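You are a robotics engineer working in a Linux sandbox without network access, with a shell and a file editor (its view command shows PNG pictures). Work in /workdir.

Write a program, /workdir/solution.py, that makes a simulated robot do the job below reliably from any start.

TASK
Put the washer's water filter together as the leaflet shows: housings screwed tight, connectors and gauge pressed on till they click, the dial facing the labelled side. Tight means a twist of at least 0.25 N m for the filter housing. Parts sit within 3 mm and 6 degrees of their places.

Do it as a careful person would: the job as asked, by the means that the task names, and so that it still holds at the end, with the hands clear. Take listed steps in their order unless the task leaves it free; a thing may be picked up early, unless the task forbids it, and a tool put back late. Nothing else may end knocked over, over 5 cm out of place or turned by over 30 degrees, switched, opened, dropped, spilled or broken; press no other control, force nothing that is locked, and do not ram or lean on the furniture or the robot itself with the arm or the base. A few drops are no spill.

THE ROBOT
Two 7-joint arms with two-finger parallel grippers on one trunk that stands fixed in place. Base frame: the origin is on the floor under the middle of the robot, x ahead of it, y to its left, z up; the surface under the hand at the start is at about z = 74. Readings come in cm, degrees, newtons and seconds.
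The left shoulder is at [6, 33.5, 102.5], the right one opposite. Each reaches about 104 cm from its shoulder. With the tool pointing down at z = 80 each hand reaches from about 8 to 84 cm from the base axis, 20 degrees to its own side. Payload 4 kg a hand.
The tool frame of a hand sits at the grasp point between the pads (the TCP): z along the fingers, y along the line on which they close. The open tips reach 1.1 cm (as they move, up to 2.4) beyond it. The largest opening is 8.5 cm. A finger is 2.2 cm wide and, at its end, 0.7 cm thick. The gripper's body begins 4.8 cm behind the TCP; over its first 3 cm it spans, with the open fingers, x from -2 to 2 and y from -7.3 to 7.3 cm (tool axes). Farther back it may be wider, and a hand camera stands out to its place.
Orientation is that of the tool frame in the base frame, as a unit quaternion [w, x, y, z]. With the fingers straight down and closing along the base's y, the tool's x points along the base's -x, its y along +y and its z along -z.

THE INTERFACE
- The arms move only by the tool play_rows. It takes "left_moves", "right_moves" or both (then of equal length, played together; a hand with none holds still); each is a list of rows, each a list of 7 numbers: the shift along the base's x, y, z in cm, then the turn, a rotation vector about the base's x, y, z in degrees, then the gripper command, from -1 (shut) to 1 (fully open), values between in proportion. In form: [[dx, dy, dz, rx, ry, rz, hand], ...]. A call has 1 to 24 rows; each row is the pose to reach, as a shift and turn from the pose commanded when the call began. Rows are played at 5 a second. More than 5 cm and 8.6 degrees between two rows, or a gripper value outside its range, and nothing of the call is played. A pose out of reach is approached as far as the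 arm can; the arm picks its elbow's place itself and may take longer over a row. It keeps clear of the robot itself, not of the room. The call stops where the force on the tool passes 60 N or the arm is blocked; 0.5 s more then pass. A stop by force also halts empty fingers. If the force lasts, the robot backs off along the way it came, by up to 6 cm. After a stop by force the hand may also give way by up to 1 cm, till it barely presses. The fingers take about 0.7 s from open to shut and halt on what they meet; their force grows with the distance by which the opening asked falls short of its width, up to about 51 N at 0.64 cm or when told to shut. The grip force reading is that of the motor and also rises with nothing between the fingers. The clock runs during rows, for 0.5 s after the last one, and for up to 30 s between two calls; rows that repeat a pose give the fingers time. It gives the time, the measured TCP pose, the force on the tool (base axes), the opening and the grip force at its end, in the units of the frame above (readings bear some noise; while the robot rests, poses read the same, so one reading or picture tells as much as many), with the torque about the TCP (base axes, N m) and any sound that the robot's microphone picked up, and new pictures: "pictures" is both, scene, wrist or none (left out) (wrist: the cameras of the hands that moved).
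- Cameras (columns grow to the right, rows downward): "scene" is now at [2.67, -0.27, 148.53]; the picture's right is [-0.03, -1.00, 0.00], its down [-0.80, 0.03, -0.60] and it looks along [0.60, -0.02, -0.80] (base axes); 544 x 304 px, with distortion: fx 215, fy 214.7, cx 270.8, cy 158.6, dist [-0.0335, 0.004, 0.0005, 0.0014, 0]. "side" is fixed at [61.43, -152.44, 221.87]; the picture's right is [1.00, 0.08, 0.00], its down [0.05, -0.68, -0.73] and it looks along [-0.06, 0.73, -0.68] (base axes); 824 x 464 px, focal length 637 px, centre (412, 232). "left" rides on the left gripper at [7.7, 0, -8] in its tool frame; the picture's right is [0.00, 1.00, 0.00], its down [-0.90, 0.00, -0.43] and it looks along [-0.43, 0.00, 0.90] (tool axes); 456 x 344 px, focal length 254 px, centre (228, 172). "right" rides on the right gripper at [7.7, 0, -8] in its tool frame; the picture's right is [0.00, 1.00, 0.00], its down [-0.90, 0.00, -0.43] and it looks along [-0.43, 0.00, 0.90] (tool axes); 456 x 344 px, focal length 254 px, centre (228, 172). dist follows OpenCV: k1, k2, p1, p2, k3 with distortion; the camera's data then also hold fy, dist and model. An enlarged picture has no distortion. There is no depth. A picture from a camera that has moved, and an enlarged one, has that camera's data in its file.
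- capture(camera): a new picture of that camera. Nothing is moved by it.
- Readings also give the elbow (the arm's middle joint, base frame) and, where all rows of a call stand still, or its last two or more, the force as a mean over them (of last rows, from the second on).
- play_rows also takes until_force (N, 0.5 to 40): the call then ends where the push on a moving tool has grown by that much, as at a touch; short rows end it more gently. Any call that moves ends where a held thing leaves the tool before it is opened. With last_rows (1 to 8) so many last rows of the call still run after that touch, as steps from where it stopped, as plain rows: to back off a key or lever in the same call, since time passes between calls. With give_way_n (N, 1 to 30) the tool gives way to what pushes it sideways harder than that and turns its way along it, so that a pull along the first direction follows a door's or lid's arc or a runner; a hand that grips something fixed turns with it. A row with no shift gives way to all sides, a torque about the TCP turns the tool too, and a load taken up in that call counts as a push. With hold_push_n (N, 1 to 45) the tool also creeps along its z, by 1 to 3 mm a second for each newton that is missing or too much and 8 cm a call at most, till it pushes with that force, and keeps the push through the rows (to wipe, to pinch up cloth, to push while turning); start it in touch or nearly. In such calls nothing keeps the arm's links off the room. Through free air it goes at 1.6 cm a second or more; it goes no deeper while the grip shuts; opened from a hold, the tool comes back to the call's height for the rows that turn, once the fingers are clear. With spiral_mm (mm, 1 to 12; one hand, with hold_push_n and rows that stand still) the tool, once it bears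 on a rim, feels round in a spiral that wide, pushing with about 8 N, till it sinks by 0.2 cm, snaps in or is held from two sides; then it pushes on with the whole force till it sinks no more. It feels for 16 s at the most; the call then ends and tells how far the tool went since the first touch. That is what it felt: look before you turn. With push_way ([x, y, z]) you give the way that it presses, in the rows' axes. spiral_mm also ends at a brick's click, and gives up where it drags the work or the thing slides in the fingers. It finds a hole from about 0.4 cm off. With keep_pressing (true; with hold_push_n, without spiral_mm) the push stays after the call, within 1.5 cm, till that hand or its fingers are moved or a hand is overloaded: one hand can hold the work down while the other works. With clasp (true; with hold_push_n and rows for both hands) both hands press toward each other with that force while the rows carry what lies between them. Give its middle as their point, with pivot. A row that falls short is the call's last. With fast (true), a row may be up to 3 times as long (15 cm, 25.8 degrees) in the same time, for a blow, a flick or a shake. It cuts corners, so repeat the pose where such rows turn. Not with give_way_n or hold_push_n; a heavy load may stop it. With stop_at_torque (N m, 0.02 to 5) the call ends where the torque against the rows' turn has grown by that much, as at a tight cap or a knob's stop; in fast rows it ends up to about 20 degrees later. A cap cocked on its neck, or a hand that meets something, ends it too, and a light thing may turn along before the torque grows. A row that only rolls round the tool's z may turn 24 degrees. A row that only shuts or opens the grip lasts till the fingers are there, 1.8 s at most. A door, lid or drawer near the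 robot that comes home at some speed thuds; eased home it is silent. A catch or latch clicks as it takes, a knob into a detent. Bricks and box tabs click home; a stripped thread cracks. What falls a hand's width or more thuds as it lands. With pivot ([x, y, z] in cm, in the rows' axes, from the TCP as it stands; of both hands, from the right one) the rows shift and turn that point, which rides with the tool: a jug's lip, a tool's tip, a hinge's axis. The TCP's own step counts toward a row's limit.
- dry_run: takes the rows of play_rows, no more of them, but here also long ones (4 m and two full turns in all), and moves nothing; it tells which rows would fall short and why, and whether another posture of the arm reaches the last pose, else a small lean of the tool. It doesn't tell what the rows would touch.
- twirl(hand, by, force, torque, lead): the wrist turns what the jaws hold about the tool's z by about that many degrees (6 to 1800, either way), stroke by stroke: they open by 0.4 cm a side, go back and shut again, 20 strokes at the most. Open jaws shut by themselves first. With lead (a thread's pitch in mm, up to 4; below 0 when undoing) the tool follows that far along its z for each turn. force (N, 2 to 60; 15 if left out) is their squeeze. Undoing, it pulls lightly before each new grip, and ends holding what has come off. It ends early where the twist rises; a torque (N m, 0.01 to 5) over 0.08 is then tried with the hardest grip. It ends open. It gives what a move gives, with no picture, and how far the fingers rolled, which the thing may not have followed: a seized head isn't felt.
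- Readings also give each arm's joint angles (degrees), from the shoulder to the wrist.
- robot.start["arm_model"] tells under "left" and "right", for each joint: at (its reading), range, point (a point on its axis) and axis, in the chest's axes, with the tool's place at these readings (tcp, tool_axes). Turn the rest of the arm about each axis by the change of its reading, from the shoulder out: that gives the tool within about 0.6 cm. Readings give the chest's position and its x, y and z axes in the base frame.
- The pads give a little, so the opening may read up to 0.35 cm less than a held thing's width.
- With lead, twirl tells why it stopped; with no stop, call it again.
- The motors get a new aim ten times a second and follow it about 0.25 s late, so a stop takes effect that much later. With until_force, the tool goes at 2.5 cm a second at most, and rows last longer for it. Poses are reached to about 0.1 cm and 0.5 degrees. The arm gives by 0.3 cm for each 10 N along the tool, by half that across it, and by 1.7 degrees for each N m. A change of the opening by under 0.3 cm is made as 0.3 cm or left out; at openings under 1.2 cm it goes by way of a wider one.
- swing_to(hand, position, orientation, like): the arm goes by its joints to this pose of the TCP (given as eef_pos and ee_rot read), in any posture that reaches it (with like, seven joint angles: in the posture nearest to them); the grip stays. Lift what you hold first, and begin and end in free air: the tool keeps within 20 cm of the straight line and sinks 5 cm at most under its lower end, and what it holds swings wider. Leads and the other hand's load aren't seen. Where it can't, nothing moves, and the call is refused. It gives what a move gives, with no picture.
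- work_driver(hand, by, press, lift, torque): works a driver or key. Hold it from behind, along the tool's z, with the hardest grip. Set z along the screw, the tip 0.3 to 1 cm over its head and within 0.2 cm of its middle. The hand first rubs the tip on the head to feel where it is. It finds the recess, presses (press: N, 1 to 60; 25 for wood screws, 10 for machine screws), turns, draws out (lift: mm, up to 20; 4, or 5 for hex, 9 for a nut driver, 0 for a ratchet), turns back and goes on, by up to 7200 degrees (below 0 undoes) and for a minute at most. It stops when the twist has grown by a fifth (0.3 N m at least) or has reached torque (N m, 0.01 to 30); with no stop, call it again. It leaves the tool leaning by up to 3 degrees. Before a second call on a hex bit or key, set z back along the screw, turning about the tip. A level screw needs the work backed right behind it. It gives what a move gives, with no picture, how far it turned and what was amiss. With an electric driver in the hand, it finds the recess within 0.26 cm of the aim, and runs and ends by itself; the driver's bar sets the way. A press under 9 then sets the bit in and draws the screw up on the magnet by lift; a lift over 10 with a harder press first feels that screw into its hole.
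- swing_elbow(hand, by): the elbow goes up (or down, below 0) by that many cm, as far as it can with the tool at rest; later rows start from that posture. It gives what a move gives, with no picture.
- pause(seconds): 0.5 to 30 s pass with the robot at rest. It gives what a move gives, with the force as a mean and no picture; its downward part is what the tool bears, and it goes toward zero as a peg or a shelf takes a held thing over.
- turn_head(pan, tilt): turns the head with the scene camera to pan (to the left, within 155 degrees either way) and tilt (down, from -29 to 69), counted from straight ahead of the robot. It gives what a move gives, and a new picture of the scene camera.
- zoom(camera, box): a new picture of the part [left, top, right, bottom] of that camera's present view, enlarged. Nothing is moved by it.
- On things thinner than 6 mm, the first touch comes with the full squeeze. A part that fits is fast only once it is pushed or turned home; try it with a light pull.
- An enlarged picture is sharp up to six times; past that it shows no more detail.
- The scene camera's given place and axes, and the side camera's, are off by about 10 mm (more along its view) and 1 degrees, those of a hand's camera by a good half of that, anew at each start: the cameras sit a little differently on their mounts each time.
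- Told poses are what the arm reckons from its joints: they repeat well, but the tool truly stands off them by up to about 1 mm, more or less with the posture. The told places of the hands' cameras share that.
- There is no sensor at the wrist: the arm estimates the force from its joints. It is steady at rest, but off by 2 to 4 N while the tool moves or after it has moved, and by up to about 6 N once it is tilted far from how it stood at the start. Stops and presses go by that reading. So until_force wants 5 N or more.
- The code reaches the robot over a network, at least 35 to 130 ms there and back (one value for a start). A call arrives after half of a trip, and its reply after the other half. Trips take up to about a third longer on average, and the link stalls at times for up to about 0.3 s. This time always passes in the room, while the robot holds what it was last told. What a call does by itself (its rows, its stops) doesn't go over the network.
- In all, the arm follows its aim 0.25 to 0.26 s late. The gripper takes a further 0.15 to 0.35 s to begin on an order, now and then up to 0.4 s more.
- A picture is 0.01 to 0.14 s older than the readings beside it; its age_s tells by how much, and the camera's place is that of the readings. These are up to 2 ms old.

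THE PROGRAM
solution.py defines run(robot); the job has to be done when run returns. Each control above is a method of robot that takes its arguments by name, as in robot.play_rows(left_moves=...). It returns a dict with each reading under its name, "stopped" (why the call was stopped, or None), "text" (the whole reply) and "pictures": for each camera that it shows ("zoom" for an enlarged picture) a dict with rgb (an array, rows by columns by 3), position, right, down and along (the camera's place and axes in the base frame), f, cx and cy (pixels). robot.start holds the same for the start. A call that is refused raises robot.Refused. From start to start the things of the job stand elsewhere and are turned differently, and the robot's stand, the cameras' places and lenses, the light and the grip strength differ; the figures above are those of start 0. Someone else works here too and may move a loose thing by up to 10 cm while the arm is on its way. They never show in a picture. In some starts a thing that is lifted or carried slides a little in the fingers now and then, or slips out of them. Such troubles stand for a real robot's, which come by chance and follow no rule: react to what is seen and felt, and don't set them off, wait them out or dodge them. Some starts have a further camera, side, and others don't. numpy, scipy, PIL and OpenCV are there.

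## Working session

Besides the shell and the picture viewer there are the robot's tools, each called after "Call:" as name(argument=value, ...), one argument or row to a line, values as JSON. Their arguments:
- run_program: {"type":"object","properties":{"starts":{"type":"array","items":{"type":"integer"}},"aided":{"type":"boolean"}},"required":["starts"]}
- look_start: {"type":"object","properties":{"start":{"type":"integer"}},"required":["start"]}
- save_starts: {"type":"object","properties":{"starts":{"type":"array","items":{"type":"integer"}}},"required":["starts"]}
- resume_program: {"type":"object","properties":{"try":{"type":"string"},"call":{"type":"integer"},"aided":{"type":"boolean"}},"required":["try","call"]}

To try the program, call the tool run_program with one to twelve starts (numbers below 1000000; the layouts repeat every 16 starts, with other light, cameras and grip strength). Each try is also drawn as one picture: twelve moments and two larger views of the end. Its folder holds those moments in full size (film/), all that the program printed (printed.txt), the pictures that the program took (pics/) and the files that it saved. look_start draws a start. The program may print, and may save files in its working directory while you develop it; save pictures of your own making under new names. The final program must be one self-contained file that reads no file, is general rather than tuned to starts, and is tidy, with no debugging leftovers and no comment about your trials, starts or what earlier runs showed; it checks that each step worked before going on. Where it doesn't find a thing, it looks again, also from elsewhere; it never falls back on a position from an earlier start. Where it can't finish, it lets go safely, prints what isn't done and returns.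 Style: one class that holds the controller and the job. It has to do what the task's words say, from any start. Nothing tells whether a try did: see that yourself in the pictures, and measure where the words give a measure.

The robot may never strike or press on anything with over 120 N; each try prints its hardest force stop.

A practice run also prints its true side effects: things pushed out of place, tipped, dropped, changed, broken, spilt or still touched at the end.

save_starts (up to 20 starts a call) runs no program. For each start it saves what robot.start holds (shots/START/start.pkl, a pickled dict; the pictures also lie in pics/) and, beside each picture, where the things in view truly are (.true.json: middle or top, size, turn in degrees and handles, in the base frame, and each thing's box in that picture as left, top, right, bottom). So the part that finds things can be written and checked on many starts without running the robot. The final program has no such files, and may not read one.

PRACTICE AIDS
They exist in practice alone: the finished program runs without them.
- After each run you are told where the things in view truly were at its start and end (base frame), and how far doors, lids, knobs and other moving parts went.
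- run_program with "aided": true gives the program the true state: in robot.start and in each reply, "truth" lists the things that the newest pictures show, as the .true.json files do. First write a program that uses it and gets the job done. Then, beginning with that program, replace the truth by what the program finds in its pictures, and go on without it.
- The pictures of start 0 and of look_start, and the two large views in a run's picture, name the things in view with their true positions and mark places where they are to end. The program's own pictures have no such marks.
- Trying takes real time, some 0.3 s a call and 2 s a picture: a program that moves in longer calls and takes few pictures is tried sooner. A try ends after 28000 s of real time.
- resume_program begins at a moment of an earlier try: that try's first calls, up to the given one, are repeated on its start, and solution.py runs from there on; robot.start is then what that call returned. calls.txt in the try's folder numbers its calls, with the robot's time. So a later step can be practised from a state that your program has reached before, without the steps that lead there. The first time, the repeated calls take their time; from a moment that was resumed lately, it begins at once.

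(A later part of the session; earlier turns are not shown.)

```bash
cd /workdir && sed -n 520,1000p solution.py
```

```text
    return labels, outlines


def cover(view, things):
    """The pixels on or next to the things."""
    labels = np.zeros(view.hidden.shape, np.uint8)
    for thing in things:
        labels |= draw(view, thing.pieces, thing.pose)[0]
    return cv2.dilate(labels, np.ones((5, 5))) > 0


def masked(view, things):
    return SimpleNamespace(**{**vars(view), 'hidden': view.hidden | cover(view, things)})


def in_front_of(view, things, point):
    """The things that are not plainly farther from the camera than the point, seen from above."""
    away = length((point - view.camera[:3, 3])[:2])
    return [thing for thing in things
            if not 1 < length((place(thing.pose, thing.middle) - point)[:2])
            or length((place(thing.pose, thing.middle) - view.camera[:3, 3])[:2]) < away + 2]


def colour_misses(rgb, colours):
    """One channel for each colour: the square of how many spreads a pixel lies off it."""
    red, green, blue = np.moveaxis(np.log((rgb + .06) / 1.06), -1, 0)
    shade = np.stack([red - green, blue - green, green], -1)
    means, spreads = np.array([COLOURS[name] for name in colours], np.float32).transpose(1, 0, 2)
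    return np.sum(((shade[..., None, :] - means) / spreads) ** 2, -1)


def colour_chances(view, colours):
    """One channel for each colour: how likely a pixel is to show it rather than the table or wood."""
    fits = (1 + colour_misses(view.rgb, ('table', 'wood', *colours)) / 6) ** -5
    return fits[..., 2:] / (fits[..., 2:] + fits[..., :1] + fits[..., 1:2] + 2e-3) * ~view.hidden[..., None]


def colours_of(pieces):
    return sorted({piece.colour for piece in pieces} - {None})


def edge_directions(channels, sharp):
    """Twice the direction of the edge at each pixel, as a vector no longer than 1."""
    across, down = (cv2.Sobel(channels, cv2.CV_32F, *order) / 8 for order in ((1, 0), (0, 1)))
    doubled = np.stack([np.sum(across ** 2 - down ** 2, -1), 2 * np.sum(across * down, -1)], -1)
    return doubled / (np.sum(across ** 2 + down ** 2, -1, keepdims=True) + sharp ** 2)


def outline(view, pieces, pose):
    """Visible points on the pieces' outlines, in the thing's frame, with their outward normals in the picture."""
    labels, outlines = draw(view, pieces, pose)
    labels[view.hidden] = 0
    labels[[0, 1, -2, -1]] = labels[:, [0, 1, -2, -1]] = 0
    points, normals = [], []
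    for k, corners in outlines.items():
        corners = np.vstack([corners, corners[:1]])
        sides = np.diff(project(view, apply(pose, corners)), axis=0)
        run = np.r_[0, np.cumsum(length(sides))]
        stations = np.linspace(0, run[-1], int(np.clip(run[-1] / 3, 12, 150)), endpoint=False)
        along = np.stack([np.interp(stations, run, column) for column in corners.T], -1)
        outward = unit(sides)[np.searchsorted(run[:-1], stations, 'right') - 1, ::-1] * (1, -1)
        inside = np.round(project(view, apply(pose, along)) - outward).astype(int)
        visible = labels[tuple(np.clip(inside[:, ::-1], 0, np.array(labels.shape) - 1).T)] == k + 1
        points.append(along[visible])
        normals.append(outward[visible])
    return np.vstack(points), np.vstack(normals)


def nearest_edges(channels, pixels, normals, width):
    """How far along its normal each pixel's best edge lies, and how much that edge is to be trusted.

    The last channel tells where the thing's colours are; an edge at which they end is preferred.
    """
    offsets = np.arange(-width - 1.5, width + 1.6, .5)
    places = pixels[:, None] + normals[:, None] * offsets[:, None]
    sideways = normals[:, None, ::-1] * (1, -1)
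    profile = sum(cv2.remap(channels, (places + k * sideways).astype(np.float32), None, cv2.INTER_LINEAR,
                            borderMode=cv2.BORDER_REPLICATE) for k in (-1, 0, 1)) / 3
    slope = 2 * length(gaussian_filter1d(profile[..., :3], 1.3, axis=1, order=1, mode='nearest'))
    ending = np.maximum(-gaussian_filter1d(profile[..., 3], 3, axis=1, order=1, mode='nearest'), 0)[:, 1:-1]
    before, here, after = slope[:, :-2], slope[:, 1:-1], slope[:, 2:]
    peaks = (np.sqrt(here) * (1 + 15 * ending) * np.exp(-(offsets[1:-1] / width) ** 2)
             * ((here >= before) & (here >= after)))
    best = np.arange(len(pixels)), peaks.argmax(1)
    fraction = (before - after)[best] / np.minimum((before - 2 * here + after)[best], -1e-6)
    return offsets[1:-1][best[1]] + .25 * fraction.clip(-1, 1), np.minimum(here[best] / .04, 1) * (peaks[best] > 0)


def fit(view, pieces, pose, frame, play, widest=.4):
    """Moves a pose till its outlines lie on the picture's edges; play is its freedom in the given frame."""
    scale = pixels_per_cm(view, frame[:3, 3])
    view = close_up(view, pieces, [pose], 2 * scale, 1)
    channels = np.dstack([view.rgb @ CONTRASTS, colour_chances(view, colours_of(pieces)).max(-1)])
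    inner, change = np.linalg.inv(frame) @ pose, np.zeros(6)
    for width in np.geomspace(widest, widest / 4, 6):
        pose = frame @ twist(change) @ inner
        points, normals = outline(view, pieces, pose)
        if len(points) < 12:
            break
        pixels = project(view, apply(pose, points))
        reach = max(width * scale, 1.5)
        offsets, trust = nearest_edges(channels, pixels, normals, reach)
        slopes = np.stack([np.sum((project(view, apply(frame @ twist(change + nudge) @ inner, points)) - pixels)
                                  * normals, -1) for nudge in np.eye(6) * 1e-3], -1) * 1e3
        step, prior = np.zeros(6), 1 / np.square(play)
        for _ in range(8):
            weights = trust / (1 + ((offsets - slopes @ step) / (reach / 3)) ** 2) / (.05 * scale + .5) ** 2
            step = np.linalg.solve(slopes.T * weights @ slopes + np.diag(prior),
                                   slopes.T * weights @ offsets - prior * change)
        change = change + step
    return frame @ twist(change) @ inner


def edge_marks(view, pieces, pose):
    """For points along the pieces' visible outline, from 0 to 1: how plainly the picture has an edge there."""
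    view = close_up(view, pieces, [pose], 8, 1)
    points, normals = outline(view, pieces, pose)
    if len(points) < 12:
        return np.zeros(1)
    places = project(view, apply(pose, points))[:, None] + normals[:, None] * np.array([[-.7], [0], [.7]])
    edges = cv2.remap(edge_directions(view.rgb @ CONTRASTS, .015), places.astype(np.float32), None, cv2.INTER_LINEAR)
    doubled = np.c_[normals[:, 0] ** 2 - normals[:, 1] ** 2, 2 * normals.prod(1)]
    return np.sum(edges * doubled[:, None], -1).max(1).clip(0, 1) ** 2


def agreement(view, pieces, pose):
    return edge_marks(view, pieces, pose).mean()


def line_of_sight(view, point):
    """A frame at the point whose z runs along the camera's ray."""
    z = unit(point - view.camera[:3, 3])
    y = unit(np.cross(z, view.camera[:3, 0]))
    frame = shift(*point)
    frame[:3, :3] = np.stack([np.cross(y, z), y, z], -1)
    return frame


def extent(pieces):
    """The middle of a thing and its radius about that."""
    corners = np.vstack([piece.corners for piece in pieces])
    middle = (corners.min(0) + corners.max(0)) / 2
    return middle, length(corners - middle).max()


def stencil(view, pieces, pose, colours):
    """Weights on edge directions and colour chances that add up to about 1 where the pieces show."""
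    labels = draw(view, pieces, pose)[0]
    left, top, width, height = cv2.boundingRect(cv2.dilate(labels, np.ones((7, 7))))
    box = np.s_[top:top + height, left:left + width]
    labels, shown = labels[box], ~view.hidden[box]
    if np.count_nonzero(labels * shown) <= np.count_nonzero(labels) / 8:
        return None, None
    around = (cv2.dilate(labels, np.ones((7, 7))) > 0) & (labels == 0) & shown
    areas = np.array([[piece.colour == colour for colour in colours] for piece in pieces])[labels - (labels > 0)]
    areas &= labels[..., None] > 0
    lines = edge_directions(cv2.GaussianBlur(np.dstack([labels > 0, areas]).astype(np.float32), (0, 0), .6), .2)
    if length(lines)[shown].sum() < length(lines).sum() / 4:
        return None, None
    lines, areas = lines * shown[..., None], areas * shown[..., None]
    sizes = areas.sum((0, 1)) + 1e-3
    patches = (areas / sizes - .7 * around[..., None] / (around.sum() + 1)) * np.sqrt(sizes) / np.sqrt(sizes).sum()
    return (left, top), np.dstack([lines / (length(lines).sum() + 1e-3), patches]).astype(np.float32) * .6


def search(view, pieces, poses, span):
    """Slides each pose across the picture by up to span; gives the best likeness to the picture and its pose."""
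    middle, radius = extent(pieces)
    fineness = max(24 / radius, 4)
    scale, slide = fineness / pixels_per_cm(view, place(poses[0], middle)), int(span * fineness)
    window, colours = close_up(view, pieces, poses, (slide + 6) / scale, scale), colours_of(pieces)
    edges = edge_directions(window.rgb @ CONTRASTS, .02) * ~window.hidden[..., None]
    seen = np.pad(np.dstack([edges, colour_chances(window, colours)]), ((slide, slide), (slide, slide), (0, 0)))
    best = -1.0, poses[0]
    for pose in poses:
        corner, weights = stencil(window, pieces, pose, colours)
        if corner is None:
            continue
        patch = seen[corner[1]:, corner[0]:][:weights.shape[0] + 2 * slide, :weights.shape[1] + 2 * slide]
        scores = sum(cv2.matchTemplate(patch[..., k], weights[..., k], cv2.TM_CCORR) for k in range(seen.shape[2]))
        _, score, _, peak = cv2.minMaxLoc(scores)
        if score > best[0]:
            best = score, shift(*view.camera[:3, :2] @ np.subtract(peak, slide) / fineness) @ pose
    return best


def rough_poses(view, wanted, lead, level):
    """For each of a thing's ways to rest, its best likeness and pose with its key piece near the lead pixel."""
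    for rests in wanted.rests:
        keys, pixel = place(rests, wanted.key.middle), lead
        for span in (wanted.key.size / 2 + 1, wanted.key.size / 4 + .5):
            poses = shift(*(on_level(view, pixel, level + keys[:, 2:]) - keys).T) @ rests
            likeness, pose = search(view, wanted.pieces, poses, span)
            pixel = project(view, place(pose, wanted.key.middle))
        yield likeness, pose


def colour_fault(view, pieces, pose):
    """By how many spreads the worst of the pieces' main colours is missed, even by its truer pixels."""
    view = close_up(view, pieces, [pose], 2, 1)
    labels, faults = draw(view, pieces, pose)[0] * ~view.hidden, [0.0]
    for colour in colours_of(pieces):
        area = np.isin(labels, [k + 1 for k, piece in enumerate(pieces) if piece.colour == colour])
        if area.sum() > max(25, .06 * np.count_nonzero(labels)):
            faults.append(np.percentile(colour_misses(view.rgb[area], [colour]), 35))
    return np.sqrt(max(faults))


def rating(view, pieces, pose):
    """How well the picture bears out a pose, in colours and in edges; about 0.9 where it is plain to see."""
    doubt = .15 * max(colour_fault(view, pieces, pose) - 2, 0) ** 2
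    return (search(view, pieces, [pose], 0)[0] + agreement(view, pieces, pose)) / 2 - doubt


def blobs(view, wanted, known):
    """Pixels at which the colour of a thing's key piece gathers over the work area, the likeliest first."""
    fineness = min(3, 15 / wanted.key.size)
    scale, size = fineness / pixels_per_cm(view, on_level(view, view.centre, TABLE)), fineness * wanted.key.size
    small = reframe(view, np.zeros(2), np.array(view.hidden.shape[::-1]) * scale, scale)
    places = on_level(small, np.indices(small.hidden.shape[::-1]).T, TABLE + wanted.middle[2])
    chance = colour_chances(small, [wanted.key.colour])[..., 0] ** 2
    chance *= in_work_area(places) * (1 - .8 * cover(small, known))
    near, far = (cv2.GaussianBlur(chance, (0, 0), k * size, borderType=cv2.BORDER_CONSTANT) for k in (.85, 1.7))
    heights = near - .7 * far
    for _ in range(8):
        _, height, _, peak = cv2.minMaxLoc(heights)
        if height > .005:
            yield np.array(peak) / scale
        cv2.circle(heights, peak, int(1.3 * size + 2), 0, -1)


def shows_dial(view, pose):
    """Tells whether the gauge's face toward the camera has the needle's dark hub in its middle; its back is blank."""
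    side = np.sign((view.camera[:3, 3] - pose[:3, 3]) @ pose[:3, 0])
    face = np.dstack([np.full((21, 21), .95 * side), *np.mgrid[-1:1:21j, -1:1:21j]])
    pixels = project(view, apply(pose @ shift(z=4.6), face)).astype(np.float32)
    shades = cv2.GaussianBlur(cv2.remap(view.rgb[..., 1], pixels, None, cv2.INTER_LINEAR), (0, 0), 1)
    middle = shades[length(face[..., 1:]) < .8]
    return middle.min() < .85 * np.median(middle)


def mosaic(views):
    """One view out of several that were taken from the same place."""
    focal, centre, size = 830, np.array([760, 220]), (1520, 700)
    tiles = [reframe(view, view.centre - centre * view.focal / focal, size, focal / view.focal) for view in views]
    weights = np.array([cv2.distanceTransform(np.uint8(~tile.hidden), cv2.DIST_L1, 3) for tile in tiles]) + 1e-4
    rgb = sum(tile.rgb * weight[..., None] for tile, weight in zip(tiles, weights / weights.sum(0)))
    return SimpleNamespace(camera=views[0].camera, focal=focal, centre=centre, rgb=rgb, hidden=weights.max(0) < 1)


def calibrate(sightings):
    """A hand camera's mounting error and the manifold's pose, from pairs of told camera pose and pose seen from it."""
    def misfit(values):
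        error, manifold = twist(values[:6]), twist(np.r_[values[6:9], 0, 0, values[9]])
        misses = []
        for told, seen in sightings:
            looked_at = told[:3, 3] + told[:3, 2] * (seen[2, 3] - told[2, 3]) / told[2, 2]
            around = looked_at + 6 * np.vstack([np.eye(3)[:2], -np.eye(3)[:2]])
            misses.append(apply(told @ error @ np.linalg.inv(told) @ seen @ np.linalg.inv(manifold), around) - around)
        return np.r_[np.ravel(misses) / .1, values[:6], (values[8] - TABLE) / .1]
    start = np.r_[np.zeros(6), step_between(np.eye(4), sightings[0][1])[[0, 1, 2, 5]]]
    result = least_squares(misfit, start, loss='soft_l1')
    return twist(result.x[:6]), twist(np.r_[result.x[6:9], 0, 0, result.x[9]]), np.abs(result.fun[:-7]).max() * .1


# -------------------------------------------------------------------------------------- job

GAP = .45               # between each open finger and the part
TOUCH = 8.0             # N
PRESS = 45.0            # N
TIGHT = .6              # N m, well over the least that counts as tight
PITCH = 2.5             # mm for each turn of a housing
CARRY_PACE = .55        # of the full speed, so that what slips out does not fly far
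REGRASP = 15.0          # the effort that setting a part down on the way is worth
HOPS = np.array([(0, 0), (.25, 0), (-.25, 0), (0, .25), (0, -.25), (.5, 0), (-.5, 0)])
GAZES = [(0, 50), (12, 54), (-12, 46)]
MISHAPS = (RuntimeError, ValueError, IndexError, cv2.error)     # the latter from pictures that make no sense


class FilterAssembler:
    """Drives the robot and does the job. A step that goes wrong raises one of MISHAPS."""

    def __init__(self, robot):
        self.robot = robot
        self.state = dict(robot.start)
        self.opening = {hand: FULL_OPENING for hand in SIDES}
        self.mount_error = {camera: np.eye(4) for camera in (*SIDES, 'head')}
        self.table = TABLE
        self.gaze = GAZES[0]
        self.manifold = make_thing('manifold', FIXTURES, MANIFOLD[2], [turn('z', np.arange(-12, 13, 3))])
        self.leaflet = make_thing('leaflet', LEAFLET, LEAFLET[0], [turn('z', np.arange(-24, 25, 3))])
        self.parts = parts_in_order()
        self.load = None
        self.clicked = False

    def known(self, but=None):
        return [thing for thing in (self.manifold, self.leaflet, *self.parts)
                if thing.pose is not None and thing is not but]

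    def seat(self, part):
        return self.manifold.pose @ part.seat

    # ------------------------------------------------------------------------------ moving

    def call(self, control, **arguments):
        try:
            reply = getattr(self.robot, control)(**arguments)
        except self.robot.Refused as refusal:
            raise RuntimeError(f'{control} was refused: {refusal}') from refusal
        self.state.update(reply)
        self.clicked |= re.search(r'heard:.*(snap|click)', reply['text']) is not None
        if self.load and self.state[f'{self.load.hand}_width'] < self.load.hold.width * .6:
            part, self.load = self.load.part, None
            raise RuntimeError(f'the {part.name} slipped out of the fingers')
        return reply

    def pose(self, hand):
        w, x, y, z = self.state[f'{hand}_ee_rot']
        pose = shift(*self.state[f'{hand}_eef_pos'])
        pose[:3, :3] = Rotation.from_quat([x, y, z, w]).as_matrix()
        return pose

    def joints(self, hand):
        return np.array(self.state[f'{hand}_joint angles'])

    def carries(self, hand):
        return self.load is not None and self.load.hand == hand

    def play(self, hand, steps, **options):
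        """Plays rows of shifts and turns with the present opening; returns why they stopped."""
        command = 2 * self.opening[hand] / FULL_OPENING - 1
        rows = [[*map(float, step), float(command)] for step in steps]
        return self.call('play_rows', **{f'{hand}_moves': rows}, pictures='none', **options)['stopped']

    def move(self, hand, *waypoints):
        """Runs through the waypoints as fast as rows may, or with a load at a gentler pace."""
        pace = CARRY_PACE if self.carries(hand) else 1
        rows, last, before = [], self.pose(hand), self.pose(hand)
        for waypoint in waypoints:
            for pose in line(before, waypoint, 1 + int(8 * row_share(before, waypoint, pace))):
                if row_share(last, pose, pace) > 1:
                    rows.append(before)
                    last = before
                before = pose
        rows.append(before)
        while rows:
            start = self.pose(hand)
            rows[:1] = line(start, rows[0], 1 + int(row_share(start, rows[0]) / 1.02))
            count = next((k for k, row in enumerate(rows[:24]) if length(step_between(start, row)[3:]) > 165), 24)
            stopped = self.play(hand, [step_between(start, row) for row in rows[:count]])
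            if stopped:
                raise RuntimeError(stopped)
            del rows[:count]

    def feel(self, hand, goal, stride=.5):
        """Goes straight toward the goal till it touches twice at one place; gives the distance left."""
        left = np.inf
        for _ in range(5):
            step = step_between(self.pose(hand), goal)
            count = int(np.clip(max(length(step[:3]) / stride, length(step[3:]) / 4), 1, 23)) + 1
            stopped = self.play(hand, np.linspace(0, 1, count + 1)[1:, None] * step, until_force=TOUCH)
            before, left = left, length(goal[:3, 3] - self.pose(hand)[:3, 3])
            if not stopped or left < .4 or left > before - .2:
                break
        return left

    def push_down(self, hand, **manner):
        self.play(hand, np.zeros((15, 6)), hold_push_n=PRESS, push_way=[0, 0, -1], **manner)

    def grip(self, hand, opening):
        self.opening[hand] = float(np.clip(opening, 0, FULL_OPENING))
        self.play(hand, [np.zeros(6)])
        return self.state[f'{hand}_width']

    def reached(self, hand, goal):
        miss = step_between(self.pose(hand), goal)
        return length(miss[:3]) < .5 and length(miss[3:]) < 2

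    def cramped(self, hand, goal):
        """Tells whether the elbow has wandered so far that the arm could not work at the goal."""
        up, out = elbow_axes(hand, wrist_offset(hand, self.pose(hand)))
        elbow = self.state[f'{hand}_elbow'] - shoulder(hand)
        swivel = np.degrees(np.arctan2(elbow @ out, elbow @ up))
        joints = joints_for(hand, goal @ shift(z=np.array([0, 8])), swivel)
        spare = np.minimum(joints - JOINT_LOW, JOINT_HIGH - joints).min()
        return abs(swivel - SWIVEL) > (30 if spare > 10 else 10) or self.joints(hand)[[1, 5]].min() < 0

    def swing(self, hand, goal, spheres):
        """Swings the arm into its planned posture, high over the goal since the tool strays on the way."""
        raised = within_reach(hand, shift(z=np.arange(0, 25, 3)) @ goal)
        wide = spheres + (0, 0, 0, 4)
        room = np.minimum(clearance(raised, wide, self.known()), lowest(raised, wide) - self.table - 3)
        safe = raised[np.minimum(room, 1).argmax()]
        self.move(hand, safe)
        x, y, z, w = Rotation.from_matrix(safe[:3, :3]).as_quat()
        self.call('swing_to', hand=hand, position=safe[:3, 3].tolist(), orientation=[w, x, y, z],
                  like=joints_for(hand, safe).tolist())

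    def off_the_edge(self, hand, poses, spheres):
        """The way, bowed in from the table's edges as far as the arm allows."""
        places, steps = poses[:, :2, 3], np.arange(len(poses))[:, None]
        straight, bow = np.linspace(places[0], places[-1], len(poses)), np.minimum(steps, steps[::-1])
        inward = places.clip(np.minimum(straight + bow, SAFE_AREA[0]), np.maximum(straight - bow, SAFE_AREA[1]))
        ways = np.array([shift(*share * (inward - places).T) @ poses for share in np.linspace(1, 0, 6)])
        low_and_high = np.hstack([raised_to(self.table + height, ways, spheres) for height in (4, 15)])
        spare = slack(hand, within_reach(hand, low_and_high)).min(1)
        return ways[np.argmax(spare > min(spare[-1], 8) - 1)]

    def low_levels(self, hand, poses, spheres):
        """Levels for a way that stays low over the bare table and climbs only for what stands there."""
        levels = self.table + np.arange(3.5, 34, 2)
        raised = within_reach(hand, raised_to(levels[:, None], poses, spheres))
        needed = levels[np.minimum(clearance(raised, spheres, self.known()), 2.8).argmax(0)]
        run = np.r_[0, np.cumsum(length(np.diff(apply(poses, spheres[:, :3]), axis=0)).mean(1))]
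        return np.max(needed - np.maximum(np.abs(run[:, None] - run) - 3, 0), 1)

    def route(self, hand, goal, spheres):
        """The lowest way over everything to a pose above the goal, found by blending the joints."""
        start, things = self.pose(hand), self.known()
        if row_share(start, goal) < 1:
            return [start]
        middle = pose_for(hand, np.linspace(*joints_for(hand, np.stack([start, goal])), 30))
        at_ends = np.repeat(np.minimum(clearance(np.stack([start, goal]), spheres, things), 1.5), 8)
        levels, best = list(self.table + np.arange(9.5, 34, 2)), None
        if self.carries(hand):
            middle = self.off_the_edge(hand, middle, spheres)
            levels.insert(0, self.low_levels(hand, middle, spheres))
        for level in levels:
            high = within_reach(hand, raised_to(level, middle, spheres))
            ramps = np.array(line(start, high[0], 8) + line(goal, high[-1], 8))
            room = min(clearance(high, spheres, things).min() - 2.2,
                       (clearance(ramps, spheres, things) - at_ends + .3).min())
            if best is None or room > best[0] + .1:
                best = room, high
            if room >= 0:
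                break
        if best[0] < -1.7:
            raise RuntimeError(f'the {hand} hand has no free way')
        return best[1]

    def travel(self, hand, goal, opening=None):
        """Takes the hand through free air to the goal, setting the opening on the way."""
        for other in SIDES.keys() - {hand}:
            if self.pose(other)[1, 3] * SIDES[other] < 55 and goal[1, 3] * SIDES[hand] < 58:
                self.park(other)
        spheres = hand_spheres(self.state[f'{hand}_width'])
        if opening is not None:
            self.opening[hand] = min(opening, FULL_OPENING)
            spheres = np.vstack([spheres, hand_spheres(self.opening[hand])])
        if self.carries(hand):
            points = apply(np.linalg.inv(self.load.pose), self.load.part.points[::6])
            spheres = np.vstack([spheres, np.insert(points, 3, 0, -1)])
        for again in (False, True):
            way = self.route(hand, goal, spheres)
            if len(way) > 1:
                self.move(hand, *way)
            if again or self.cramped(hand, goal) or not self.reached(hand, way[-1]):
                self.swing(hand, way[-1], spheres)
            self.move(hand, way[-1], goal)
            if self.reached(hand, goal):
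                return
        raise RuntimeError(f'the {hand} arm falls short')

    def park(self, hand):
        goal = shift(36, 60 * SIDES[hand], 104) @ pointing_down(100 * SIDES[hand])
        if row_share(self.pose(hand), goal) > .5:
            self.travel(hand, goal)

    # ----------------------------------------------------------------------------- looking

    def look(self, hand):
        """A view of the hand's camera, with the fingers masked."""
        picture = self.call('capture', camera=hand)['pictures'][hand]
        own = [SimpleNamespace(pieces=fingers(self.state[f'{hand}_width']), pose=self.pose(hand))]
        carried = [SimpleNamespace(pieces=self.load.part.pieces, pose=self.load_pose())] if self.load else []
        view = make_view(picture, camera_pose(picture) @ self.mount_error[hand], own + carried + self.known())
        view.hidden = cover(view, own)
        return view

    def look_from(self, hand, point, distance, yaws=np.arange(0, 360, 20), leans=np.array([-25, -12, 0])):
        """A view of the point, at the yaw (mirrored for the right hand) and lean that suit the arm best."""
```

```bash
cd /workdir && sed -n 1000,1330p solution.py
```

```text
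        """A view of the point, at the yaw (mirrored for the right hand) and lean that suit the arm best."""
        turns = pointing_down(np.reshape(yaws, (-1, 1)) * SIDES[hand], leans).reshape(-1, 4, 4)
        wished = shift(*point) @ turns @ shift(*-LENS[:3, 3] - distance * LENS[:3, 2])
        goals = within_reach(hand, wished, 4)
        efforts = (np.maximum(25 - slack(hand, goals), 0) + length((goals - wished)[:, :3, 3])
                   + np.abs(joints_for(hand, goals) - self.joints(hand)).max(1) / 20)
        self.travel(hand, goals[efforts.argmin()], FULL_OPENING)
        self.call('pause', seconds=.5)
        return self.look(hand)

    def overview(self):
        """A sharp view of the whole table and one that takes in the leaflet, by the head camera."""
        for hand in SIDES:
            self.park(hand)
        whole = self.call('turn_head', pan=self.gaze[0], tilt=self.gaze[1])['pictures']['scene']
        boxes = [(left, top, left + .63, top + .355) for top in (-.26, 0, .23) for left in (-.9, -.315, .27)]
        views = []
        for box in (*boxes, (-.7, -.55, .7, .24)):
            box = np.reshape(box, (2, 2)) * whole['f'] + (whole['cx'], whole['cy'])
            box = box.clip(0, whole['rgb'].shape[1::-1]).ravel().tolist()
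            picture = self.call('zoom', camera='scene', box=box)['pictures']['zoom']
            views.append(make_view(picture, camera_pose(picture) @ self.mount_error['head'], self.known()))
        return mosaic(views[:-1]), views[-1]

    def find(self, view, wanted, expected=None, least=LIKENESS):
        """The likeliest pose of a resting thing in the view, or None."""
        leads = [rough_poses(view, wanted, pixel, self.table) for pixel in blobs(view, wanted, self.known())]
        if expected is not None:
            pixel, level = project(view, place(expected, wanted.key.middle)), lowest(expected, wanted.points)
            leads.insert(0, [search(view, wanted.pieces, expected[None], 1), *rough_poses(view, wanted, pixel, level)])
        best, tried = (least, None), []
        for lead in leads:
            for likeness, rough in sorted(lead, key=lambda guess: -guess[0]):
                if likeness < max(.7 * least, best[0] - .25) or any(np.abs(rough - old).max() < .15 for old in tried):
                    continue
                tried.append(rough)
                merit, pose = self.refine(view, wanted, rough)
                merit -= .05 * misses_at(wanted, pose) + .04 * (lowest(pose, wanted.points) - self.table)
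                merit -= self.clashes(wanted, pose)
                if expected is not None and length(place(pose - expected, wanted.middle)) < 1.5:
                    merit += .15
                if merit > best[0]:
                    best = merit, pose
            if best[0] > SURE_LIKENESS:
                break
        return best[1]

    def clashes(self, wanted, pose):
        """Tells whether a pose would take up the room of a part that is already fitted."""
        return clearance(pose, np.r_[wanted.middle, 0][None], [part for part in self.parts if part.seated]) < -.3

    def settle(self, view, wanted, pose):
        """Slides a pose along its line of sight till it rests on something; also gives its gap to the fixtures."""
        levels = self.table + np.arange(0, 6, .15)
        poses = np.array([set_on(view, wanted, pose, level) for level in levels])
        gaps = clearance(poses, wanted.points, [] if self.manifold.pose is None else [self.manifold])
        k = np.argmax(gaps > -.2)
        return set_on(view, wanted, pose, levels[k] - (min(gaps[k], 0) if k else 0)), gaps[k]

    def refine(self, view, wanted, pose):
        """The rating and exact pose of a thing that is roughly known; by a fixture, it may lean on it."""
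        for widest in (max(.4, wanted.key.size / 12), .3):
            pose, gap = self.settle(view, wanted, pose)
            pose = fit(view, wanted.pieces, pose, shift(*place(pose, wanted.middle)), (1, 1, .02, .2, .2, 10), widest)
        best = rating(view, wanted.pieces, pose), pose
        if gap < .8:
            frame = shift(*place(pose, wanted.middle))
            tilted = frame @ leanings((15, 30, 45), 8) @ np.linalg.inv(frame) @ pose
            for guess in (pose, search(view, wanted.pieces, tilted, 1)[1]):
                askew = fit(view, wanted.pieces, guess, frame, (1, 1, .4, 15, 15, 15))
                askew = self.settle(view, wanted, askew)[0]
                likeness = rating(view, wanted.pieces, askew) - .03
                if likeness > best[0]:
                    best = likeness, askew
        return best

    def decoys(self):
        """The manifold's spigots, ports and labels, whose colours the parts share."""
        return SimpleNamespace(pieces=MANIFOLD[6:] + LABELS, pose=self.manifold.pose)

    def spot_parts(self, view):
        """Looks for the parts whose places are unknown; the plainly seen ones then mask what they hide."""
        view = masked(view, [self.decoys(), *(part for part in self.parts if part.pose is not None)])
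        for least in (SURE_LIKENESS, LIKENESS):
            for part in self.parts:
                if part.pose is None:
                    part.pose = self.find(view, part, least=least)
                    view = view if part.pose is None else masked(view, [part])
        for kind in ('ring', 'housing'):
            alike = [part for part in self.parts if part.kind == kind and not part.seated]
            poses = sorted((part.pose for part in alike), key=lambda pose: np.inf if pose is None else -pose[1, 3])
            for part, pose in zip(alike, poses):
                part.pose = pose

    def take_stock(self, table_view, leaflet_view):
        """Finds the leaflet and every loose part anew."""
        for loose in (self.leaflet, *(part for part in self.parts if not part.seated)):
            loose.pose = None
        self.leaflet.pose = self.find(leaflet_view, self.leaflet)
        self.spot_parts(table_view)

    def search_for(self, part):
        """Looks for a lost part with the head, then with the hands all over the table."""
        self.take_stock(*self.overview())
        for hand, side in SIDES.items():
            for x, y in ((45, 10), (62, 10), (78, 10), (80, 36), (60, 40), (40, 36)):
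                if part.pose is None:
                    self.spot_parts(self.look_from(hand, (x, y * side, self.table), 38))
        if part.pose is None:
            part.vain_searches += 1
            raise RuntimeError(f'the {part.name} is not to be seen')

    def sight_manifold(self, view, pose):
        """The manifold's pose as this camera would have it, from one that is right within a few mm."""
        frame = shift(*on_level(view, view.centre, self.table + 3))
        pose = fit(view, MANIFOLD[2:], pose, frame, (1, 1, 1, .5, .05, .5), .7)
        return fit(view, FIXTURES, pose, frame, np.ones(6), .35)

    def calibrate_hand(self, hand):
        """Finds how the hand's camera really sits, from views of the manifold; gives the manifold's pose."""
        views, sightings, manifold = [], {}, self.manifold.pose
        for y, yaw, lean in ((13, 178, 0), (-3, 100, -20), (9, 20, 0)):
            self.mount_error[hand] = np.eye(4)
            views.append(self.look_from(hand, place(manifold, (0, y * SIDES[hand] - 2, 3)), 27, yaw, lean))
        error, told = np.eye(4), [view.camera for view in views]
        for k in 2 * list(range(len(views))):
            views[k].camera = told[k] @ error
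            if k not in sightings:
                heights = np.zeros(1) if sightings else np.arange(-2.5, 2.6, .5)
                manifold = search(views[k], MANIFOLD, shift(z=heights) @ manifold, 3.5)[1]
            sightings[k] = told[k], told[k] @ np.linalg.inv(views[k].camera) @ self.sight_manifold(views[k], manifold)
            error, manifold, misfit = calibrate(list(sightings.values()))
        if misfit > .25:
            raise RuntimeError(f'the views of the {hand} camera do not agree')
        self.mount_error[hand] = error
        return manifold

    def survey(self):
        """Finds the manifold, sets all cameras right by it, and takes stock of the table."""
        self.manifold.pose = None
        for hand in SIDES:
            if self.cramped(hand, self.pose(hand)):
                self.swing(hand, self.pose(hand), hand_spheres(FULL_OPENING))
        views = self.overview()
        rough = self.find(views[0], self.manifold, least=.7 * LIKENESS)
        if rough is None:
            raise RuntimeError('the manifold is not to be seen')
        self.manifold.pose = rough
        self.take_stock(*views)
        self.manifold.pose = line(*(self.calibrate_hand(hand) for hand in ('right', 'left')), 2)[0]
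        self.table = self.manifold.pose[2, 3]
        correction = self.manifold.pose @ np.linalg.inv(self.sight_manifold(views[0], rough))
        self.mount_error['head'] = (self.mount_error['head'] @ np.linalg.inv(views[0].camera)
                                    @ correction @ views[0].camera)
        for view in views:
            view.camera = correction @ view.camera
        self.take_stock(*views)

    def locate(self, hand, part):
        """Measures a resting part anew from close by, or else from above; its pose becomes None if it has gone."""
        expected, middle = part.pose, place(part.pose, part.middle)
        others = [other for other in self.parts if other.pose is not None and other is not part]
        for least in (SURE_LIKENESS, LIKENESS):
            part.pose = expected
            view = self.look(hand) if least > LIKENESS else self.look_from(hand, middle, 24 + part.height)
            view, part.pose = masked(view, [self.decoys(), *in_front_of(view, others, middle)]), None
            part.pose = self.find(view, part, expected, least)
            if part.pose is not None:
                return
        part.misses.append(expected)

    def load_pose(self):
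        return self.pose(self.load.hand) @ np.linalg.inv(self.load.pose)

    def measure_load(self):
        """Sees how the load sits in the fingers: as it was taken, or slid down, rolled or swung. Gives the view."""
        view, tool, part = self.look(self.load.hand), self.pose(self.load.hand), self.load.part
        taken, pieces, guesses = self.load_pose(), part.pieces, []
        sight, roll_play = line_of_sight(view, tool[:3, 3]), 3 if len(part.rolls) > 1 else .2
        for drop in np.arange(0, 2.5, .4):
            for rolled in shift(z=-drop) @ taken @ part.rolls:
                doubt = .06 * (drop > 0) + .004 * length(step_between(taken, rolled)[3:])
                if drop:
                    rolled = fit(view, pieces, rolled, shift(*tool[:3, 3]), (.02, .02, .3, .5, .5, .2), .25)
                play = (.03, .03, .01, .2, .2, roll_play) if drop else (.1, .1, .01, 1, .2, roll_play)
                guesses.append((doubt, fit(view, pieces, rolled, sight, play, .2)))
        for slid in shift(z=-np.array([0, .7, 1.4])) @ tool:
            swung = search(view, pieces, slid @ turn('y', np.arange(-42, 43, 6)) @ np.linalg.inv(tool) @ taken, .4)[1]
            guesses.append((.22, fit(view, pieces, swung, tool, (.3, .05, .3, .3, 5, .3), .25)))
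        marks = [edge_marks(view, pieces, pose) for _, pose in guesses]
        merits = [np.sum(seen - .45) / max(map(len, marks)) - doubt for seen, (doubt, _) in zip(marks, guesses)]
        self.load.pose = np.linalg.inv(guesses[np.argmax(merits)][1]) @ tool
        return view

    def seat_seen(self, view, part):
        """The part's seat as it shows in a hand's view, which spares the camera's small errors."""
        carried = SimpleNamespace(pieces=part.pieces, pose=self.load_pose())
        view = masked(view, [carried, *(other for other in self.parts if other.pose is not None)])
        pieces = [piece for piece in MANIFOLD[3:] if abs(piece.middle[1] - part.seat[1, 3]) < 1]
        frame = line_of_sight(view, place(self.manifold.pose, pieces[-1].middle))
        return fit(view, pieces, self.manifold.pose, frame, (.07, .07, .01, .01, .01, .01), .2) @ part.seat

    def look_at_seat(self, part):
        """A view of the part's seat from the labelled side."""
        middle = place(self.seat(part), part.middle)
        return self.look_from(self.hand_for(part), middle, 21 if part.kind == 'gauge' else 26, 0, 20)

    def inspect(self, view, part):
        """The part's pose if the view shows it in or just over its seat, or else None."""
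        seat = self.seat(part)
        beside = [other for other in self.parts if other.pose is not None and abs(other.pose[1, 3] - seat[1, 3]) > 1]
        boss = [SimpleNamespace(pieces=[post(2.2, 1.6, 1.65, None)], pose=seat)] * (part.kind == 'ring')
        view = masked(view, in_front_of(view, beside, seat[:3, 3]) + boss)
        guesses = shift(z=np.arange(0, 1.7, .4))[:, None] @ seat @ (SPINS if part.kind == 'gauge' else SPINS[:1])
        fits = [fit(view, part.pieces, guess, shift(*guess[:3, 3]), (.08, .08, .15, 1, 1, 10), .25)
                for guess in guesses.reshape(-1, 4, 4)]
        pose = max(fits, key=lambda pose: agreement(view, part.pieces, pose) - pose[2, 3] / 20)
        return pose if rating(view, part.pieces, pose) > LIKENESS else None

    # ---------------------------------------------------------------------------- planning

    def effort(self, hand, part, hold, poses):
        """How awkward a hold is at each of the part's poses; infinite where the hand can't do it."""
        tools, things = poses @ hold.pose, self.known(part)
        spheres = np.vstack([hand_spheres(hold.width + 2 * GAP), hand_spheres(hold.width)])
        efforts = np.full(tools.shape[:-2], np.inf)
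        able = lowest(tools, spheres) > self.table + .02
        tools = tools[able]
        way = np.stack([tools, tools @ shift(z=-2), tools @ shift(z=-5), shift(z=3) @ tools, standoff(hand, tools)])
        spare = slack(hand, way[[0, 2, 3, 4]]).min(0)
        room = np.where(spare > 0, 1.0, 0.0)
        for station in way:
            room[room > .02] = np.minimum(room[room > .02], clearance(station[room > .02], spheres, things))
        across = np.maximum(-25 - wrist_offset(hand, tools)[:, 1] * SIDES[hand], 0)
        awkward = (np.maximum(25 - spare, 0) ** 2 / 40 + 14 * (1 - room) ** 2 + (180 - tilt(tools)) / 15
                   + across / 5 + 4 * (clearance(tools, SIGHT_LINE, things) < 0))
        efforts[able] = np.where(room > .02, awkward, np.inf)
        return efforts

    def efforts(self, part, poses, spins):
        """The effort of the best spin, for each pose, hand and hold."""
        spun = poses[:, None] @ spins
        table = [[self.effort(hand, part, hold, spun).min(1) for hold in part.holds] for hand in SIDES]
        return np.moveaxis(table, 2, 0) + [hold.cost for hold in part.holds]

    def best_spin(self, hand, part, hold, poses):
        """The one of the part's poses that suits the hold and the arm's present posture best."""
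        way = np.abs(joints_for(hand, poses @ hold.pose) - self.joints(hand)).max(1)
        efforts = self.effort(hand, part, hold, poses) + way / 60
        if np.isinf(efforts.min()):
            raise RuntimeError(f'the {hand} hand has no room with the {part.name}')
        return poses[efforts.argmin()]

    def free_places(self, part):
        """Places on the bare table, those near the part's seat first."""
        x, y = np.meshgrid(np.arange(40, 66, 5), np.arange(-42, 43, 7))
        places = shift(x.ravel(), y.ravel(), self.table)
        ball = np.array([[0, 0, 1, part.half_sides.max() + 1]])
        places = places[clearance(places, ball, self.known(part)) > 2]
        return places[np.argsort(length(places[:, :3, 3] - self.seat(part)[:3, 3]))]

    def seat_for_planning(self, part):
        return self.seat(part) @ shift(z=part.entry - part.seat[2, 3] if part.kind == 'ring' else 0)

    def plan(self, part, only_aside=False):
        """The hand and hold for the part's next move, and where to set it down if it can't go straight to its seat.

        Gives None if no hand can take it.
        """
        here = self.efforts(part, part.pose[None], part.spins)[0]
        if np.isinf(here.min()):
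            return None
        seat = self.seat_for_planning(part)
        onward = self.efforts(part, seat[None], SPINS)
        onward[:, :, [not hold.final for hold in part.holds]] = np.inf
        goals, places = [None], self.free_places(part)
        lying = (places[:8:2, None] @ part.lying).reshape(-1, 4, 4)
        stages = [(places[:12], SPINS)] * part.stands + [(lying, part.spins)]
        for count, (poses, spins) in enumerate(stages, 1):
            if (here + onward)[int(only_aside):].min(initial=np.inf) < count * (REGRASP + 8) + 4 or not len(poses):
                break
            there = self.efforts(part, poses, spins)
            detour = length(poses[:, :3, 3] - part.pose[:3, 3]) + length(poses[:, :3, 3] - seat[:3, 3])
            near_edge = np.maximum(SAFE_AREA[0, 0] - poses[:, 0, 3], 0)
            rest = (there + onward.min(0)).min(axis=(1, 2)) + REGRASP + detour / 25 + near_edge / 4
            onward, goals = np.concatenate([onward, there + rest[:, None, None]]), goals + list(poses)
        totals = here + onward
        if only_aside:
            totals[0] = np.inf
        if np.isinf(totals.min()):
            return None
        goal, hand, hold = np.unravel_index(totals.argmin(), totals.shape)
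        return list(SIDES)[hand], part.holds[hold], goals[goal]

    def ways_out(self, part):
        """The straight shifts that bring a part into the open without its meeting anything, shortest first."""
        others, ways = self.known(part), []
        snug = min(clearance(part.pose, part.points[::3], others), 0) - .35
        for direction in (self.manifold.pose @ SPINS[::2])[:, :3, 0]:
            steps = np.arange(1, 37)[:, None] * direction
            poses = shift(*steps.T) @ part.pose
            gaps = clearance(poses, part.points[::3], others)
            free = np.logical_and.accumulate((gaps > snug) & in_work_area(place(poses, part.middle)))
            open_ = free & (gaps > 2.5) & (length(steps) > 2.5)
            if open_.any():
                ways.append((0, steps[open_.argmax()]))
            elif free.sum() > 3:
                ways.append((40, steps[np.where(free, gaps + length(steps) / 50, -9).argmax()]))
        return [way for _, way in sorted(ways, key=lambda way: way[0] + length(way[1]))]

    def push_along(self, part, spots, way):
        """The hand, first pose and shift of the longest push with shut fingers along the way from any spot."""
        tips = make_hold(0, 0, 0, 0)
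        turns = (leanings((14, 28, 45), 12)[:, None] @ SPINS[::2]).reshape(-1, 4, 4)
        starts = (shift(*spots.T)[:, None] @ shift(z=.02 * tilt(turns)) @ turns).reshape(-1, 4, 4)
        efforts, push = np.array([self.effort(hand, None, tips, starts) for hand in SIDES]), (None, None, np.zeros(3))
        for step in np.linspace(0, way, 2 + int(length(way) / 2))[1:]:
            for hand, worst in zip(SIDES, efforts):
                able = np.isfinite(worst)
                worst[able] = np.maximum(worst[able], self.effort(hand, part, tips, shift(*step) @ starts[able]))
            if np.isfinite(efforts.min()):
                hand, k = np.unravel_index(efforts.argmin(), efforts.shape)
                push = list(SIDES)[hand], starts[k] @ tips.pose, step
        return push

    def plan_push(self, part):
        """A push that takes the part out of a tight spot, or else as far as may be."""
        middle = place(part.pose, part.middle)
        points, pushes = apply(part.pose, part.points) - middle, []
        heights = UP * (points[:, 2].min() * np.array([[1], [.3]]) + .6)
        for way in self.ways_out(part):
```

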